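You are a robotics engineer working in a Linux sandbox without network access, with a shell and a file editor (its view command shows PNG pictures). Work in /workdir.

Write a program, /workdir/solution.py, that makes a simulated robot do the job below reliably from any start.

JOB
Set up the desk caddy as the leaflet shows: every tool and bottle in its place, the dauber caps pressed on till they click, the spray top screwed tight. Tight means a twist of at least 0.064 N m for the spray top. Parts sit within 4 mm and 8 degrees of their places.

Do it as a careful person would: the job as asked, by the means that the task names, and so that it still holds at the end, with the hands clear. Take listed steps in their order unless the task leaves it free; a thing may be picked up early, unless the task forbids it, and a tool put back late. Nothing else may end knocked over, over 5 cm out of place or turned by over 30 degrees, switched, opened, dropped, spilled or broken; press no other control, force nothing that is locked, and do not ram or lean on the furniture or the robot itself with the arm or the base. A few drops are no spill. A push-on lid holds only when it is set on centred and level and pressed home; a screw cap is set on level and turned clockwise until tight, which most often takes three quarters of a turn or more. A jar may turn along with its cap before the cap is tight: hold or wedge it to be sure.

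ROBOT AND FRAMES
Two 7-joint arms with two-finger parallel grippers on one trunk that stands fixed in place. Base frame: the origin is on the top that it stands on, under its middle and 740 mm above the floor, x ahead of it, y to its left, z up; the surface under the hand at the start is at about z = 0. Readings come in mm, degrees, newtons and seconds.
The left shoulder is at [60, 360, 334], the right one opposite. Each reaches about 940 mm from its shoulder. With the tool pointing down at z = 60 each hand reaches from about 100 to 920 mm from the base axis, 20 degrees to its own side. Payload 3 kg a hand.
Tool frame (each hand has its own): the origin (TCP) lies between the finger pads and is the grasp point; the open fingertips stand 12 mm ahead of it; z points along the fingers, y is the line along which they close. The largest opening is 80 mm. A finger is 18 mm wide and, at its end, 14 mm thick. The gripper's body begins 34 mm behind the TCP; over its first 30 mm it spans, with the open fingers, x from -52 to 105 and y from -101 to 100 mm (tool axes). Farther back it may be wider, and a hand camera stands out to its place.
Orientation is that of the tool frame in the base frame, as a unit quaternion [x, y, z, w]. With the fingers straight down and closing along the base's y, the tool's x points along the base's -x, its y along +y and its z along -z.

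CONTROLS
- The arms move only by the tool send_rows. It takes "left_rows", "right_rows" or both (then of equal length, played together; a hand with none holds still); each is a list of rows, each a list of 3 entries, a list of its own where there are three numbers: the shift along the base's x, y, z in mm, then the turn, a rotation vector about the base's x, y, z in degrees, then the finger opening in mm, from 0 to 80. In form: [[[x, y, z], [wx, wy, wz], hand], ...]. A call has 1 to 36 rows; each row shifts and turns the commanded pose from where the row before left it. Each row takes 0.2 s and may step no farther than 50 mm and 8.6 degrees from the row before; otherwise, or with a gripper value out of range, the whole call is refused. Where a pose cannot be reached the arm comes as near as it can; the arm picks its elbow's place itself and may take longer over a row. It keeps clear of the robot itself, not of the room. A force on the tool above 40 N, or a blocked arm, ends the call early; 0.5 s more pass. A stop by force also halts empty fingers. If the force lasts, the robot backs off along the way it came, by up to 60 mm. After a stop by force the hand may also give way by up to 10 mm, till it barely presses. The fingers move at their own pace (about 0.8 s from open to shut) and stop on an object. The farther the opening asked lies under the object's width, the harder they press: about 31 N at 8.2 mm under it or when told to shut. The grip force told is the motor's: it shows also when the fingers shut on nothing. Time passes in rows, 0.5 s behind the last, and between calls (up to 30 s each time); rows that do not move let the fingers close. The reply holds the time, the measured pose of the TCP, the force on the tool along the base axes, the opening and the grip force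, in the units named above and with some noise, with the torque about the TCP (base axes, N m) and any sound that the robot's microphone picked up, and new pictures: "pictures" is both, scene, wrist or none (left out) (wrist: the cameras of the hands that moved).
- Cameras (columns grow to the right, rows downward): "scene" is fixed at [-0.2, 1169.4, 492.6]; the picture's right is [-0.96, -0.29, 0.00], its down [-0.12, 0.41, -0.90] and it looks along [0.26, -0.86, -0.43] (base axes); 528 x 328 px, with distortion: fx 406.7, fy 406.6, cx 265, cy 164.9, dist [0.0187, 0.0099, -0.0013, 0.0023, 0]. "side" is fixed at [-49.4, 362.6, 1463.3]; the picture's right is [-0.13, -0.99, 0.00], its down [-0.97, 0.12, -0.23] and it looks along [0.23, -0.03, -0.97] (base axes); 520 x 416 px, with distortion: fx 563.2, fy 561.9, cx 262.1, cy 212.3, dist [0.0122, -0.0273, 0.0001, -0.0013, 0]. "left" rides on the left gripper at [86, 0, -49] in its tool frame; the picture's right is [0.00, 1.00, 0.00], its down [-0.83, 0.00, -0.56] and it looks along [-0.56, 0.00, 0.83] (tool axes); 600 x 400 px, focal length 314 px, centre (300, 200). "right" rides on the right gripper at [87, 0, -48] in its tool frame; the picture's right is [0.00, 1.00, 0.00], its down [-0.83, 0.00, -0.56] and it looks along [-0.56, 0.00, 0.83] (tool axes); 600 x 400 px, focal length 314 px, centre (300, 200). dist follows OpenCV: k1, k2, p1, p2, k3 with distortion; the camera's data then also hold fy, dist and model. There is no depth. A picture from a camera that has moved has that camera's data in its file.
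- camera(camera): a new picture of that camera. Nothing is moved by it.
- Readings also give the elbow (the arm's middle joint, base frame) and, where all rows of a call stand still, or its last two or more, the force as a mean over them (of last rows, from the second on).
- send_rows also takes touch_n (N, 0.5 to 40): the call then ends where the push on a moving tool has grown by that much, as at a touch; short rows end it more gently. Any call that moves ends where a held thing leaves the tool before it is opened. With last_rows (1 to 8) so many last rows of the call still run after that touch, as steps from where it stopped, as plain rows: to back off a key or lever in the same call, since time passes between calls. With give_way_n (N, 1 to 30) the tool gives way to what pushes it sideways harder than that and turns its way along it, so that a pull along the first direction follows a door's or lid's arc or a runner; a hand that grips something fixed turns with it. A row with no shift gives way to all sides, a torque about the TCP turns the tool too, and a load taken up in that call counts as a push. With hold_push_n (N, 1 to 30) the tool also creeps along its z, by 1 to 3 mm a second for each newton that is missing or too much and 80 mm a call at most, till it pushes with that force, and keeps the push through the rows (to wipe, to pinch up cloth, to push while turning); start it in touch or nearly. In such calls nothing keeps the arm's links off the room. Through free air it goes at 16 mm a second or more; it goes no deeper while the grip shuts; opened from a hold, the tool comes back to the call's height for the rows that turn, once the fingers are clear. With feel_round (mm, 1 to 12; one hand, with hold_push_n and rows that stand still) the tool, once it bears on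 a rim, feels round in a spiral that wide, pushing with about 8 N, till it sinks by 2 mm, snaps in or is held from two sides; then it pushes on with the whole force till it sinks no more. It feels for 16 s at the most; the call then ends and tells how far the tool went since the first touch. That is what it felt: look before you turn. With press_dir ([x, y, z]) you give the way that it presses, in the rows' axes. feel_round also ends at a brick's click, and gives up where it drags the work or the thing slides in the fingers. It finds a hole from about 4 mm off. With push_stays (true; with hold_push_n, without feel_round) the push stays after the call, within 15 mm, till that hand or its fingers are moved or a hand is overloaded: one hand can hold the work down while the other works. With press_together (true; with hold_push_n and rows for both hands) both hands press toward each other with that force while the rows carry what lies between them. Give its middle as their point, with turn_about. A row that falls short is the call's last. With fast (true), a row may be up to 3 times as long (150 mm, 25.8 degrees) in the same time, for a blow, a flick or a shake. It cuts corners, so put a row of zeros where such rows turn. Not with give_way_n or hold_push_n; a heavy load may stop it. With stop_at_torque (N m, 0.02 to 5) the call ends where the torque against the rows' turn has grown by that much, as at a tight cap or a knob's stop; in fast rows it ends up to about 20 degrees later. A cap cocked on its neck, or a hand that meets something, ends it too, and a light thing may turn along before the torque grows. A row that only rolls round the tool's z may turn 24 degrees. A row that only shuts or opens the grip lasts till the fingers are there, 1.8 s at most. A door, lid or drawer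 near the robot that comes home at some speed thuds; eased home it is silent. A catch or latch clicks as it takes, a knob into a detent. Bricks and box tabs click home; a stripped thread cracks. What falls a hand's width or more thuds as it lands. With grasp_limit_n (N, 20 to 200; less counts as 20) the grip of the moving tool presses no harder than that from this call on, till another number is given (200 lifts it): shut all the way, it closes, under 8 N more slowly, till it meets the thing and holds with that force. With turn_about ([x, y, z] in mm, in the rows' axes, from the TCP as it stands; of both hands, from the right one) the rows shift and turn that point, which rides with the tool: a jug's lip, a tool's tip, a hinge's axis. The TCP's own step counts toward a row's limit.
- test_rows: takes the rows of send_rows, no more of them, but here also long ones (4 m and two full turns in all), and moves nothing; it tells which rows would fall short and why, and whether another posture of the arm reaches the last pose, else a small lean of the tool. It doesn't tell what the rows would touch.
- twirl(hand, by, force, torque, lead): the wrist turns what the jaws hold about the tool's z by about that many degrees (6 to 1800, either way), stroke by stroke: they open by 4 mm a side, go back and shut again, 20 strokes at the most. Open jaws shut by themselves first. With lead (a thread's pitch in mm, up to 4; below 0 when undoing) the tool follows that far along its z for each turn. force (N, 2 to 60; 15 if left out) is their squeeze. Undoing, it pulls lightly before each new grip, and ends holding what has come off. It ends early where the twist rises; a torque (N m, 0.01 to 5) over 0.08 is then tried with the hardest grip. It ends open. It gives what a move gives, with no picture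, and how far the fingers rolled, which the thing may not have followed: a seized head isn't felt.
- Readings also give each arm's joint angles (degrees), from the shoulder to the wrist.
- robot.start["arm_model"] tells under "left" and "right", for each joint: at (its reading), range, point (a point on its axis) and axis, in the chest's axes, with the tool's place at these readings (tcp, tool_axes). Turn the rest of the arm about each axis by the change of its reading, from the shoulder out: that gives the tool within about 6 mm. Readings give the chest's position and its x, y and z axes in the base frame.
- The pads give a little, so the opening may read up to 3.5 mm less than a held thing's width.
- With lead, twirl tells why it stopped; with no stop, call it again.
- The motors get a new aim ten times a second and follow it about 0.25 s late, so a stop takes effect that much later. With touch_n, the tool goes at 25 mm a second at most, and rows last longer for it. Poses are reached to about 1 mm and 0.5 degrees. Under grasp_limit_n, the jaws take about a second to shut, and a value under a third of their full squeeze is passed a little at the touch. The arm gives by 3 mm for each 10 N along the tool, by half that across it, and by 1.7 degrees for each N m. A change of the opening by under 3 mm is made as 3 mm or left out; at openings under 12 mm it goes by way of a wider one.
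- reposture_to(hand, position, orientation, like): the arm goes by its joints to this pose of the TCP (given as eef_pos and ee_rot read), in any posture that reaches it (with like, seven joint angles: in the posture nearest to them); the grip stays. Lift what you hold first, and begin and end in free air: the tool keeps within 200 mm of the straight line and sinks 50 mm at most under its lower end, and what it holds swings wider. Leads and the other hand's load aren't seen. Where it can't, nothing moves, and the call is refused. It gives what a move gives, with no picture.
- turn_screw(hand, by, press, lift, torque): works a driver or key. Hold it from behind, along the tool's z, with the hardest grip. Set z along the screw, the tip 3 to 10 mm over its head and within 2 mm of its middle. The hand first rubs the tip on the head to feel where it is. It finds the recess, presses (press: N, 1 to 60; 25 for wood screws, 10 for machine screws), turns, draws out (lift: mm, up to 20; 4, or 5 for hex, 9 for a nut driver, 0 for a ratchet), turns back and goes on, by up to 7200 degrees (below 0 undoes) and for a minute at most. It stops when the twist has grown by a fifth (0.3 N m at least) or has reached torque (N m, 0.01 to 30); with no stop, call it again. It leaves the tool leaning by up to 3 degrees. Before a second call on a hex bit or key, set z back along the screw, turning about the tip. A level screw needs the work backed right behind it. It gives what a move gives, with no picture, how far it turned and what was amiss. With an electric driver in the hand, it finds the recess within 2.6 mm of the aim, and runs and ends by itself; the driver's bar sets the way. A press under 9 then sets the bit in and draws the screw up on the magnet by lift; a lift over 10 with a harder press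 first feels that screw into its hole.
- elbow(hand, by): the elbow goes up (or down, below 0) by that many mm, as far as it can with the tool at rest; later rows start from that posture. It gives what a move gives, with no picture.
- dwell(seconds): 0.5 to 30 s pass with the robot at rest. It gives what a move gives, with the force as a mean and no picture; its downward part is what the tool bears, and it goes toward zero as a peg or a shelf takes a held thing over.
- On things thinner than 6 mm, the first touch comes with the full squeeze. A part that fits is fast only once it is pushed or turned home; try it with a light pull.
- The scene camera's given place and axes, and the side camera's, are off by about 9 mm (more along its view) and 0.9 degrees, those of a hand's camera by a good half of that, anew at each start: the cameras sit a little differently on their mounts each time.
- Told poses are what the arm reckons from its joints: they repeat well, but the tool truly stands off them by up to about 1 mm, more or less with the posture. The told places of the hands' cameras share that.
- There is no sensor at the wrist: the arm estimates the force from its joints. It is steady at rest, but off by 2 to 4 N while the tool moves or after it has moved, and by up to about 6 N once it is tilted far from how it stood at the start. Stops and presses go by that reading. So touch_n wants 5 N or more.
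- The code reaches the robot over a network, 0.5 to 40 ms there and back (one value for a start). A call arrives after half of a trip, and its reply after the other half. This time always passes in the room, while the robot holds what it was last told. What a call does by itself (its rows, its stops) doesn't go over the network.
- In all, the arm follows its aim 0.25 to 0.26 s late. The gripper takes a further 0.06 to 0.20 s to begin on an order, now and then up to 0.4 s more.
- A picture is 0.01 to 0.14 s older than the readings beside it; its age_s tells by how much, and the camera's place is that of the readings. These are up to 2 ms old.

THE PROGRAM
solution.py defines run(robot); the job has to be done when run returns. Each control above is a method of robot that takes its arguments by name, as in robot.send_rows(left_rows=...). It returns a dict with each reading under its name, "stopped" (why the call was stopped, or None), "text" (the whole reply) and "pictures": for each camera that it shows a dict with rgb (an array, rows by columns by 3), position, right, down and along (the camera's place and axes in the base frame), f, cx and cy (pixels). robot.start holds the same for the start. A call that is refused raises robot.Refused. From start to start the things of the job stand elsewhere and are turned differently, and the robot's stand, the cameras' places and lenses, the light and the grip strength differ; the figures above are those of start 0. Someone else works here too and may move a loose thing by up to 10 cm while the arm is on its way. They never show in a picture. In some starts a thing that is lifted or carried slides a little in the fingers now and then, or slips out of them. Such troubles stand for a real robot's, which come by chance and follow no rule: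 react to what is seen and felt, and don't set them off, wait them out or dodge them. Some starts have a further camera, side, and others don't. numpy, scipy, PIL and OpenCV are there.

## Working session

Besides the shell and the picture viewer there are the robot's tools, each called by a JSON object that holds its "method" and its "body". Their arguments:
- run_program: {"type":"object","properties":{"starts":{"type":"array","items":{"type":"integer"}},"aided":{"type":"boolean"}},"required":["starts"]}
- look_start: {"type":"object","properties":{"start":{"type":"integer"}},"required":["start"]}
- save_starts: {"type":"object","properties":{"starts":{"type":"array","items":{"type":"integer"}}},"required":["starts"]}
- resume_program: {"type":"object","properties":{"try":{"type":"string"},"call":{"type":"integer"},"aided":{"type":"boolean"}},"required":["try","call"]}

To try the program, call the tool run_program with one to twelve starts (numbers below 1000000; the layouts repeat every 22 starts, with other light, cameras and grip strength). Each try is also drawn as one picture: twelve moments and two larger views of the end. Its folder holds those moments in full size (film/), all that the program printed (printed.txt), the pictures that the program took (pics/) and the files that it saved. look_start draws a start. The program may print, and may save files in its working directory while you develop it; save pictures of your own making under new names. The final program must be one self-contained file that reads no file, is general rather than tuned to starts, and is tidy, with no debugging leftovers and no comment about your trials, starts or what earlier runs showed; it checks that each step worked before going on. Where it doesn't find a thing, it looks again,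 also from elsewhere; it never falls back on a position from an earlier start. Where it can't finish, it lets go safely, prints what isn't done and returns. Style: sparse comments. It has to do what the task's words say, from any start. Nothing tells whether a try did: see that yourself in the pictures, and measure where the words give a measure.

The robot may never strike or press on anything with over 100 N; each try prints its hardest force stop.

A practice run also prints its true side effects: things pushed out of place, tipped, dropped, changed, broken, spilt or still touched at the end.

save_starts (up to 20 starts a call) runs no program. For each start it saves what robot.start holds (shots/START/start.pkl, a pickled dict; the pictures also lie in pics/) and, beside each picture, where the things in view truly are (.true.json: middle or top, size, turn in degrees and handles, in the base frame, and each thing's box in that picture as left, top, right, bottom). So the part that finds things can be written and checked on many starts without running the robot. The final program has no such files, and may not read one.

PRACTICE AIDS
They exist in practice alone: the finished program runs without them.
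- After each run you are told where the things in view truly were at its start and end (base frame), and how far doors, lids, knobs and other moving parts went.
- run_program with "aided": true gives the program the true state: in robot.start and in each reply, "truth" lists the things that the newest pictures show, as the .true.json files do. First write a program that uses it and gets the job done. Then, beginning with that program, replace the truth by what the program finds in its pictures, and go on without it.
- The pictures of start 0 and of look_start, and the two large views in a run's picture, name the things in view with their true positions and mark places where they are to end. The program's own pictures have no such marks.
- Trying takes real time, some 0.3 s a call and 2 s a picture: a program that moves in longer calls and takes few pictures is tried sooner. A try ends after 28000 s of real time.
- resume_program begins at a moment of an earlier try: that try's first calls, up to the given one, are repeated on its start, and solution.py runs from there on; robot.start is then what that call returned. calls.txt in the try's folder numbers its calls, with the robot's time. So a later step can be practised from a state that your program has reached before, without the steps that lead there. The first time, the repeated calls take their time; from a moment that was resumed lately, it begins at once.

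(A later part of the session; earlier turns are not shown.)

{"method": "run_program", "body": {"starts": [49,59,64], "aided": true}}

```text
start 49: the program ran to its end; ended at 2634 s after 1315 calls; force stops 0; side effects: none; picture: runs/030_start49/film.png
truly, at the start (base frame, mm): desk caddy middle [318.0, 140.0, 15.0], turned -92.0 degrees; spotted cup middle [116.0, 183.0, 39.0], turned -43.0 degrees; dome brush middle [330.0, -67.0, 28.0], turned -20.0 degrees; caddy divider middle [443.0, 90.0, 44.0], turned -92.0 degrees; pocket ruler middle [304.0, 433.0, 16.0], turned 177.0 degrees; paper creaser middle [392.0, 439.0, 17.0], turned 177.0 degrees; black dauber middle [328.0, -181.0, 39.0], turned 2.0 degrees; teal dauber middle [424.0, -80.0, 39.0], turned -75.0 degrees; pink dauber middle [614.0, -106.0, 39.0], turned 57.0 degrees; spritz bottle middle [195.0, 30.0, 40.0], turned 127.0 degrees; mini mister middle [497.0, -153.0, 41.0], turned -14.0 degrees; stamp scrubber middle [164.0, -221.0, 31.0], turned -81.0 degrees; mop brush middle [259.0, 428.0, 20.0], turned 177.0 degrees; glue pen middle [350.0, 445.0, 20.0], turned 177.0 degrees; detail brush middle [437.0, 429.0, 19.0], turned 177.0 degrees; dauber cap middle [363.0, -238.0, 10.0], turned -39.0 degrees
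truly, at the end (base frame, mm): desk caddy middle [318.0, 140.0, 15.0], turned -92.0 degrees; spotted cup middle [370.0, 223.0, 45.0], turned 152.0 degrees; dome brush middle [279.0, 249.0, 34.0], turned 157.0 degrees; caddy divider middle [319.0, 160.0, 46.0], turned -2.0 degrees; pocket ruler middle [165.0, 373.0, 2.0], turned -160.0 degrees; paper creaser middle [296.0, 193.0, 71.0], turned -92.0 degrees; black dauber middle [359.0, 122.0, 45.0], turned -91.0 degrees; teal dauber middle [359.0, 72.0, 45.0], turned -76.0 degrees; pink dauber middle [357.0, 22.0, 45.0], turned 102.0 degrees; spritz bottle middle [277.0, 125.0, 46.0], turned 125.0 degrees; mini mister middle [277.0, 76.0, 47.0], turned -16.0 degrees; stamp scrubber middle [275.0, 25.0, 37.0], turned 112.0 degrees; mop brush middle [199.0, -162.0, 8.0], turned 46.0 degrees; glue pen middle [191.0, 382.0, 5.0], turned -165.0 degrees; detail brush middle [357.0, 247.0, 85.0], turned 107.0 degrees; dauber cap middle [359.0, 72.0, 80.0], turned -41.0 degrees
1315 Not done: pink dauber, spray top, glue pen, mop brush, ruler

start 59: the program ran to its end; ended at 149 s after 72 calls; force stops 0; side effects: caddy divider is still touched; picture: runs/030_start59/film.png
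truly, at the start (base frame, mm): desk caddy middle [335.0, 204.0, 15.0], turned -94.0 degrees; spotted cup middle [482.0, 309.0, 39.0], turned -99.0 degrees; dome brush middle [416.0, -75.0, 28.0], turned -156.0 degrees; caddy divider middle [480.0, 153.0, 44.0], turned -92.0 degrees; pocket ruler middle [335.0, 500.0, 16.0], turned 178.0 degrees; paper creaser middle [423.0, 507.0, 17.0], turned 178.0 degrees; black dauber middle [338.0, -121.0, 39.0], turned -174.0 degrees; teal dauber middle [457.0, 3.0, 39.0], turned -179.0 degrees; pink dauber middle [298.0, -28.0, 39.0], turned 141.0 degrees; spritz bottle middle [552.0, -205.0, 40.0], turned 177.0 degrees; mini mister middle [476.0, -150.0, 41.0], turned 69.0 degrees; stamp scrubber middle [80.0, 113.0, 31.0], turned -108.0 degrees; mop brush middle [290.0, 494.0, 20.0], turned 178.0 degrees; glue pen middle [381.0, 512.0, 20.0], turned 178.0 degrees; detail brush middle [468.0, 498.0, 19.0], turned 178.0 degrees; dauber cap middle [160.0, 273.0, 10.0], turned -59.0 degrees
truly, at the end (base frame, mm): desk caddy middle [335.0, 204.0, 15.0], turned -94.0 degrees; spotted cup middle [482.0, 309.0, 39.0], turned -99.0 degrees; dome brush middle [416.0, -75.0, 28.0], turned -156.0 degrees; caddy divider middle [335.0, 226.0, 82.0], turned -4.0 degrees; pocket ruler middle [335.0, 500.0, 16.0], turned 178.0 degrees; paper creaser middle [423.0, 507.0, 17.0], turned 178.0 degrees; black dauber middle [338.0, -121.0, 39.0], turned -174.0 degrees; teal dauber middle [457.0, 3.0, 39.0], turned -179.0 degrees; pink dauber middle [298.0, -28.0, 39.0], turned 141.0 degrees; spritz bottle middle [552.0, -205.0, 40.0], turned 177.0 degrees; mini mister middle [476.0, -150.0, 41.0], turned 69.0 degrees; stamp scrubber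 middle [80.0, 113.0, 31.0], turned -108.0 degrees; mop brush middle [290.0, 494.0, 20.0], turned 178.0 degrees; glue pen middle [381.0, 512.0, 20.0], turned 178.0 degrees; detail brush middle [468.0, 498.0, 19.0], turned 178.0 degrees; dauber cap middle [160.0, 273.0, 10.0], turned -59.0 degrees
72 Not done: divider, black dauber, teal dauber, pink dauber, first cap, second cap, third cap, spritz bottle, mister, scrubber, spray top, dome brush, cup, glue pen, detail brush, mop brush, creaser, ruler

start 64: the program ran to its end; ended at 1714 s after 895 calls; force stops 0; side effects: caddy pen is still touched; picture: runs/030_start64/film.png
truly, at the start (base frame, mm): desk caddy middle [333.0, 130.0, 15.0], turned -90.0 degrees; spotted cup middle [558.0, 447.0, 39.0], turned -126.0 degrees; dome brush middle [90.0, -57.0, 28.0], turned 116.0 degrees; caddy divider middle [471.0, 131.0, 44.0], turned -72.0 degrees; pocket ruler middle [314.0, 453.0, 16.0], turned 164.0 degrees; paper creaser middle [402.0, 439.0, 17.0], turned 164.0 degrees; black dauber middle [125.0, -169.0, 39.0], turned 176.0 degrees; teal dauber middle [285.0, -60.0, 39.0], turned 106.0 degrees; pink dauber middle [464.0, -54.0, 39.0], turned 89.0 degrees; spritz bottle middle [399.0, -94.0, 40.0], turned -94.0 degrees; mini mister middle [374.0, -180.0, 41.0], turned 27.0 degrees; stamp scrubber middle [277.0, -229.0, 31.0], turned -88.0 degrees; mop brush middle [269.0, 458.0, 20.0], turned 164.0 degrees; glue pen middle [362.0, 454.0, 20.0], turned 164.0 degrees; detail brush middle [443.0, 419.0, 19.0], turned 164.0 degrees; dauber cap middle [181.0, 50.0, 10.0], turned -161.0 degrees
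truly, at the end (base frame, mm): desk caddy middle [333.0, 133.0, 15.0], turned -91.0 degrees; spotted cup middle [382.0, 223.0, 45.0], turned 180.0 degrees; dome brush middle [294.0, 241.0, 34.0], turned -167.0 degrees; caddy divider middle [334.0, 153.0, 46.0], turned -1.0 degrees; pocket ruler middle [317.0, 452.0, 16.0], turned 164.0 degrees; paper creaser middle [402.0, 439.0, 17.0], turned 167.0 degrees; black dauber middle [110.0, -279.0, 17.0], turned -130.0 degrees; teal dauber middle [374.0, 67.0, 45.0], turned 149.0 degrees; pink dauber middle [374.0, 16.0, 45.0], turned 123.0 degrees; spritz bottle middle [292.0, 118.0, 46.0], turned 147.0 degrees; mini mister middle [292.0, 68.0, 47.0], turned 26.0 degrees; stamp scrubber middle [291.0, 18.0, 37.0], turned -134.0 degrees; mop brush middle [273.0, 456.0, 20.0], turned 165.0 degrees; glue pen middle [213.0, -778.0, 366.0], turned 11.0 degrees; detail brush middle [423.0, 464.0, 18.0], turned -7.0 degrees; dauber cap middle [374.0, 16.0, 80.0], turned 168.0 degrees
895 Not done: black dauber, first cap, glue pen, detail brush, mop brush, creaser, ruler
```

```bash
cd /workdir; tail -n 14 runs/030_start59/trace.txt | cut -c1-220; echo ======; grep -v "travel\|  find\|calibrate" runs/030_start49/trace.txt | cut -c1-150 | awk '!/  sight|  hold|  aim|  feel|  push/' | head -150
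```

```text
72 t149 seek caddy
72 t149 !! ruler: the right hand finds no way there
72 t149 seek caddy
72 t149 !! ruler: the right hand finds no way there
72 t149 seek caddy
72 t149 !! ruler: the right hand finds no way there
72 t149 seek caddy
72 t149 !! ruler: the right hand finds no way there
72 t149 seek caddy
72 t149 !! ruler: the right hand finds no way there
72 t149 seek caddy
72 t149 !! ruler: the right hand finds no way there
72 t149 inspect 
72 t149 !! Not done: divider, black dauber, teal dauber, pink dauber, first cap, second cap, third cap, spritz bottle, mister, scrubber, spray top, dome brush, cup, glue pen, detail brush, mop brush, creaser, ruler
======
56 t95 set_aside spray top
56 t95 !! spray top: no hand gets at it
56 t95 take divider right s68 b0 y0 c0.7 at [443.8  89.5   4. ] y-91.9 t0
68 t143 insert divider right s68 b0 y0 c0.0
74 t154 take black dauber right s55 b-15 y0 c1.9 at [ 329.  -181.4    0. ] y-0.0 t0
80 t169 insert black dauber right s55 b-15 y-180 c0.0
86 t182 take teal dauber right s55 b0 y0 c1.0 at [424.9 -80.3   0. ] y0.0 t0
92 t193 insert teal dauber right s55 b0 y-270 c0.4
98 t205 take pink dauber right s67 b23 y0 c7.2 at [ 614.8 -106.5    0. ] y0.0 t0
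107 t221 insert pink dauber right s66 b22 y-150 c0.0
113 t234 take first cap right s14 b0 y0 c5.5 at [138.1 -37.7   0. ] y0.0 t0
119 t246 insert first cap right s13 b0 y-165 c3.0
125 t257 press first cap
130 t269   odd {'heard': 'snap'}
132 t271 take second cap left s14 b0 y0 c3.7 at [ 364.3 -238.5    0. ] y0.0 t0
148 t294 insert second cap left s14 b-0 y-75 c3.0
154 t305 press second cap
159 t316   odd {'heard': 'snap'}
161 t318 take third cap left s14 b0 y0 c3.0 at [ 379.5 -153.9    0. ] y-0.0 t0
167 t330 insert third cap left s14 b-0 y-15 c3.0
175 t351 press third cap
180 t363   odd {'heard': 'snap'}
182 t364 take spritz bottle right s80 b0 y0 c1.4 at [195.7  29.    0. ] y-0.0 t0
198 t386 insert spritz bottle right s80 b0 y-255 c0.0
204 t398 take mister right s66 b0 y0 c1.0 at [ 498.  -153.8    0. ] y0.0 t0
210 t408 insert mister right s66 b0 y-255 c1.0
216 t421 take scrubber left s46 b45 y0 c4.3 at [ 165.1 -221.5    0. ] y0.0 t0
232 t444 insert scrubber left s47 b45 y60 c1.0
238 t458 seek scrubber
244 t469   seek [275.   24.8   6. ] y-92.1 t0
244 t469 !! spray top: no hand gets at it
244 t469 take dome brush right s38 b0 y0 c1.0 at [331.4 -67.6   0. ] y0.0 t0
260 t493 insert dome brush right s38 b0 y75 c0.0
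266 t507 take cup right s62 b0 y40 c2.4 at [126.3 173.5   0. ] y75.9 t0
272 t521 insert cup right s63 b0 y40 c1.2
278 t536 take glue pen right s90 b-60 y0 c6.7 at [353.4 505.1  19.6] y177.2 t90
287 t554 insert glue pen right s90 b-60 y-90 c0.0
290 t562 !! glue pen: the cup doesn't look as it should
290 t562 seek caddy
303 t588   seek [319.2 139.2  -0. ] y-92.1 t0
303 t588 insert glue pen right s90 b-60 y-90 c0.0
312 t605 !! glue pen: the cup doesn't look as it should
312 t605 seek caddy
324 t630   seek [318.8 139.3  -0. ] y-92.1 t0
324 t630 insert glue pen right s90 b-60 y-90 c0.0
333 t647 !! glue pen: the cup doesn't look as it should
333 t647 seek caddy
345 t671   seek [319.1 139.5  -0. ] y-92.1 t0
345 t671 insert glue pen right s90 b-60 y-90 c0.0
354 t688 !! glue pen: the cup doesn't look as it should
354 t688 seek caddy
366 t713   seek [319.2 139.4  -0. ] y-92.1 t0
366 t713 insert glue pen right s90 b-60 y-90 c0.0
375 t730 !! glue pen: the cup doesn't look as it should
375 t730 seek caddy
387 t755   seek [319.1 139.4  -0. ] y-92.1 t0
387 t755 insert glue pen right s91 b-60 y-90 c0.0
396 t772 !! glue pen: the cup doesn't look as it should
396 t772 seek caddy
408 t796   seek [319.  139.4  -0. ] y-92.1 t0
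408 t796 insert glue pen right s91 b-60 y-90 c0.0
417 t813 !! glue pen: the cup doesn't look as it should
417 t813 seek caddy
429 t838   seek [319.  139.3  -0. ] y-92.1 t0
429 t838 insert glue pen right s91 b-60 y-90 c0.0
438 t855 !! glue pen: the cup doesn't look as it should
438 t855 seek caddy
450 t880   seek [319.1 139.5  -0. ] y-92.1 t0
450 t880 take detail brush left s90 b-60 y0 c5.1 at [441.2 499.3  18.8] y177.3 t90
456 t891 insert detail brush left s91 b-60 y-90 c0.0
464 t910 take mop brush right s90 b-68 y0 c13.4 at [263.1 508.8  20. ] y177.3 t90
470 t921 !! mop brush: the right hand finds no way there
470 t921 take mop brush right s90 b68 y0 c14.0 at [263.1 508.8  20. ] y177.3 t90
470 t921 !! mop brush: the right hand finds no way there
470 t921 take mop brush right s72 b75 y0 c23.9 at [263.1 508.8  20. ] y177.3 t90
470 t921 !! mop brush: the right hand finds no way there
470 t921 take mop brush right s72 b-75 y0 c23.9 at [263.1 508.8  20. ] y177.3 t90
477 t947   odd {'heard': 'thud'}
481 t954 hand_over mop brush right s72 b-75 y-105 -> s118 b60 y-135
498 t983 insert mop brush left s118 b60 y-135 c1.0
512 t1022 !! mop brush: it won't go in
512 t1022 insert mop brush left s118 b60 y-135 c1.0
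519 t1049 !! mop brush: it won't go in
519 t1049 insert mop brush left s118 b60 y-135 c1.0
526 t1077 !! mop brush: it won't go in
526 t1077 insert mop brush left s118 b60 y-135 c1.0
533 t1106 !! mop brush: it won't go in
533 t1106 insert mop brush left s118 b60 y-135 c1.0
540 t1134 !! mop brush: it won't go in
540 t1134 put_down mop brush left [ 142.  -102.    11.5] y45.0 t90
549 t1148 take creaser left s60 b-75 y90 c12.1 at [396.1 502.8  16.5] y177.3 t90
555 t1166 hand_over creaser left s60 b-75 y-270 -> s106 b0 y-90
570 t1191 insert creaser right s106 b0 y-90 c0.0
582 t1209 take ruler right s134 b90 y-90 c7.8 at [308.3 507.5  15.5] y177.2 t90
592 t1226 insert ruler right s129 b84 y-90 c0.6
592 t1226 !! ruler: the right hand finds no way there
592 t1226 hand_over ruler right s129 b84 y-90 -> s42 b-90 y-180
611 t1257 !! ruler: the hand met something
611 t1257 hand_over ruler right s130 b84 y-90 -> s42 b-90 y-180
631 t1290 !! ruler: the hand met something
631 t1290 hand_over ruler right s130 b84 y-90 -> s42 b-90 y-180
650 t1322 !! ruler: the hand met something
650 t1322 hand_over ruler right s130 b84 y-90 -> s42 b-90 y-180
670 t1356 !! ruler: the hand met something
670 t1356 hand_over ruler right s128 b84 y-90 -> s42 b-90 y-180
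690 t1388 !! ruler: the hand met something
690 t1388 hand_over ruler right s131 b84 y-90 -> s42 b-90 y-180
709 t1420 !! ruler: the hand met something
709 t1420 hand_over ruler right s131 b84 y-90 -> s42 b-90 y-180
729 t1453 !! ruler: the hand met something
729 t1453 inspect 
740 t1481 !! spray top: no hand gets at it
740 t1481 take glue pen right s112 b60 y0 c11.0 at [260.7 523.9   0.9] y-14.3 t75
753 t1504   odd {'heard': 'thud, thud'}
754 t1505 !! glue pen: it isn't where it was
754 t1505 seek glue pen
771 t1532   seek [175.3 440.2   5.6] y15.3 t90
771 t1532 !! glue pen: no hand gets at it
771 t1532 seek mop brush
778 t1550   seek [ 149.6 -110.6   11.5] y45.6 t90
778 t1550 take mop brush left s117 b75 y0 c4.3 at [ 149.6 -110.6   11.5] y45.6 t90
785 t1567 insert mop brush left s117 b75 y90 c1.0
789 t1579 !! mop brush: the cup doesn't look as it should
789 t1579 seek caddy
826 t1641   seek [319.3 139.2  -0. ] y-92.0 t0
826 t1641 insert mop brush left s130 b84 y-270 c1.0
829 t1650 !! mop brush: the cup doesn't look as it should
829 t1650 seek caddy
865 t1707   seek [319.2 139.2  -0. ] y-92.0 t0
865 t1707 insert mop brush left s130 b84 y-270 c1.0
868 t1716 !! mop brush: the cup doesn't look as it should
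868 t1716 seek caddy
904 t1775   seek [319.3 139.2  -0. ] y-92.0 t0
904 t1775 insert mop brush left s134 b88 y90 c1.0
907 t1783 !! mop brush: the cup doesn't look as it should
907 t1783 seek caddy
943 t1838   seek [319.3 139.2  -0. ] y-92.0 t0
943 t1838 insert mop brush left s136 b86 y-270 c0.0
946 t1847 !! mop brush: the cup doesn't look as it should
946 t1847 seek caddy
982 t1906   seek [319.3 139.1  -0. ] y-92.0 t0
982 t1906 insert mop brush left s136 b86 y-270 c0.0
985 t1915 !! mop brush: the cup doesn't look as it should
985 t1915 seek caddy
1021 t1970   seek [319.2 139.1  -0. ] y-92.0 t0
1021 t1970 insert mop brush left s136 b86 y-270 c0.0
1024 t1978 !! mop brush: the cup doesn't look as it should
1024 t1978 seek caddy
1060 t2033   seek [319.2 139.2  -0. ] y-92.0 t0
1060 t2033 insert mop brush left s136 b86 y-270 c0.0
```

```bash
cd /workdir && sed -n 34,60p runs/030_start59/trace.txt | cut -c1-200; echo =====; grep -v "travel\|  find\|calibrate" runs/030_start64/trace.txt | cut -c1-130 | awk '!/  sight|  hold|  aim|  feel|  push/' | cut -d' ' -f1,3- | uniq -f1 | head -110
```

```text
72 t149   sight caddy [ 0.7 -1.2  0. ] 0.2 0.01
72 t149 !! divider: the caddy doesn't look as it should
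72 t149 seek caddy
72 t149 !! divider: the right hand finds no way there
72 t149 seek caddy
72 t149 !! divider: the right hand finds no way there
72 t149 seek caddy
72 t149 !! divider: the right hand finds no way there
72 t149 seek caddy
72 t149 !! divider: the right hand finds no way there
72 t149 seek caddy
72 t149 !! divider: the right hand finds no way there
72 t149 seek caddy
72 t149 !! divider: the right hand finds no way there
72 t149 seek caddy
72 t149 !! divider: the right hand finds no way there
72 t149 seek caddy
72 t149 !! black dauber: the right hand finds no way there
72 t149 seek caddy
72 t149 !! black dauber: the right hand finds no way there
72 t149 seek caddy
72 t149 !! black dauber: the right hand finds no way there
72 t149 seek caddy
72 t149 !! black dauber: the right hand finds no way there
72 t149 seek caddy
72 t149 !! black dauber: the right hand finds no way there
72 t149 seek caddy
=====
52 take divider right s68 b0 y0 c1.7 at [470.7 131.1   4. ] y-72.3 t0
63 insert divider right s68 b-0 y-0 c0.0
71 take black dauber left s63 b0 y0 c1.4 at [ 125.9 -169.1    0. ] y0.0 t0
84 insert black dauber left s63 b0 y-150 c0.3
86   odd {'heard': 'thud'}
86 !! black dauber: it slipped out of the left hand
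87 seek black dauber
135   seek [  81.2 -254.5   17. ] y49.7 t90
135 !! black dauber: no hand gets at it
135 take teal dauber left s55 b0 y0 c0.7 at [285.2 -59.4   0. ] y0.0 t0
145 insert teal dauber left s55 b0 y-150 c0.0
151 take pink dauber left s55 b0 y0 c1.0 at [463.9 -54.4   0. ] y-0.0 t0
157 insert pink dauber left s55 b0 y-135 c1.0
163 take second cap left s14 b0 y0 c3.0 at [ 196.1 -171.2    0. ] y-0.0 t0
169 insert second cap left s13 b0 y-75 c3.0
177 press second cap
182   odd {'heard': 'snap'}
184 take third cap right s14 b0 y0 c3.7 at [181.4  50.3   0. ] y0.0 t0
200 insert third cap right s14 b0 y-195 c3.0
207 !! third cap: it won't go in
207 insert third cap right s14 b0 y-195 c3.0
215   odd {'heard': 'snap'}
217 take spritz bottle right s57 b0 y0 c1.3 at [399.7 -93.8   0. ] y0.0 t0
223 insert spritz bottle right s57 b-0 y-240 c1.0
229 take mister right s76 b0 y0 c1.8 at [ 374.4 -180.3    0. ] y-0.0 t0
235 insert mister right s76 b0 y-255 c0.0
241 take scrubber left s39 b15 y0 c2.9 at [ 277.1 -228.5    0. ] y0.0 t0
257 insert scrubber left s40 b15 y-75 c1.0
263 take spray top right s18 b-60 y0 c23.9 at [ 460.3 -279.1   15. ] y171.7 t105
278 put_down spray top right [ 385.6 -165.6    5.3] y-135.0 t28
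284 take spray top right s14 b0 y0 c3.5 at [ 388.5 -167.1    0. ] y0.0 t0
290 insert spray top right s14 b0 y-225 c3.0
294 screw 
428   screw True
431 take dome brush right s41 b30 y0 c5.6 at [ 90.8 -57.5   0. ] y0.0 t0
437 insert dome brush right s41 b30 y-15 c0.0
446 take cup left s66 b-15 y40 c6.8 at [550.4 436.7   0. ] y-48.0 t0
460 insert cup left s67 b-15 y40 c2.2
469 take glue pen right s90 b60 y0 c6.1 at [378.1 511.7  19.6] y164.4 t90
485 insert glue pen right s92 b57 y90 c0.0
494 !! glue pen: it won't go in
494 insert glue pen right s85 b56 y90 c0.0
501 !! glue pen: it won't go in
501 insert glue pen right s84 b56 y90 c0.0
506 !! glue pen: it has shifted in the fingers
506 insert glue pen right s99 b53 y90 c0.0
513 !! glue pen: it won't go in
513 insert glue pen right s99 b53 y90 c0.0
522 !! glue pen: it won't go in
522 insert glue pen right s95 b52 y90 c0.0
525 !! glue pen: it has shifted in the fingers
525 insert glue pen right s105 b48 y90 c0.0
532 !! glue pen: it won't go in
532 insert glue pen right s105 b47 y90 c0.0
541 !! glue pen: it won't go in
541 take detail brush left s89 b-75 y0 c9.0 at [462.4 487.   18.8] y164.3 t90
555 insert detail brush left s89 b-75 y-90 c1.0
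558 !! detail brush: the cup doesn't look as it should
558 seek caddy
595   seek [333.5 133.   -0. ] y-91.1 t0
595 insert detail brush left s89 b-75 y-90 c1.0
599 !! detail brush: the cup doesn't look as it should
599 seek caddy
636   seek [333.4 132.8  -0. ] y-91.1 t0
636 insert detail brush left s88 b-75 y-90 c1.0
640 !! detail brush: the cup doesn't look as it should
640 seek caddy
677   seek [333.4 132.9  -0. ] y-91.1 t0
677 insert detail brush left s89 b-75 y-90 c1.0
681 !! detail brush: the cup doesn't look as it should
681 seek caddy
718   seek [333.5 132.9  -0. ] y-91.1 t0
718 insert detail brush left s88 b-75 y-90 c1.0
722 !! detail brush: the cup doesn't look as it should
722 seek caddy
759   seek [333.5 132.9  -0. ] y-91.1 t0
759 insert detail brush left s89 b-75 y-90 c1.0
763 !! detail brush: the cup doesn't look as it should
763 seek caddy
800   seek [333.5 132.9  -0. ] y-91.1 t0
800 insert detail brush left s89 b-75 y-90 c0.0
803 !! detail brush: the cup doesn't look as it should
803 seek caddy
839   seek [333.5 132.9  -0. ] y-91.1 t0
839 insert detail brush left s89 b-67 y-90 c0.0
843 !! detail brush: the cup doesn't look as it should
843 seek caddy
880   seek [333.6 132.9  -0. ] y-91.1 t0
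880 take mop brush right s92 b-60 y0 c15.7 at [290.9 535.   20. ] y164.5 t90
881 !! mop brush: the right hand finds no way there
881 take mop brush right s92 b60 y0 c15.7 at [290.9 535.   20. ] y164.5 t90
881 !! mop brush: the right hand finds no way there
881 take mop brush right s90 b75 y0 c21.9 at [290.9 535.   20. ] y164.5 t90
881 !! mop brush: the right hand finds no way there
881 take mop brush left s52 b-68 y0 c23.0 at [290.9 535.   20. ] y164.5 t90
887   odd {'heard': 'thud'}
889 !! mop brush: the hand met something
889 take mop brush left s50 b-68 y0 c28.2 at [290.1 535.2  20. ] y164.7 t90
895 !! mop brush: it isn't where it was
895 seek mop brush
895 !! mop brush: the left hand finds no way there
895 seek mop brush
895 !! mop brush: the left hand finds no way there
895 seek mop brush
895 !! mop brush: the left hand finds no way there
895 seek mop brush
895 !! creaser: the left hand finds no way there
895 seek mop brush
895 !! creaser: the left hand finds no way there
895 seek mop brush
```

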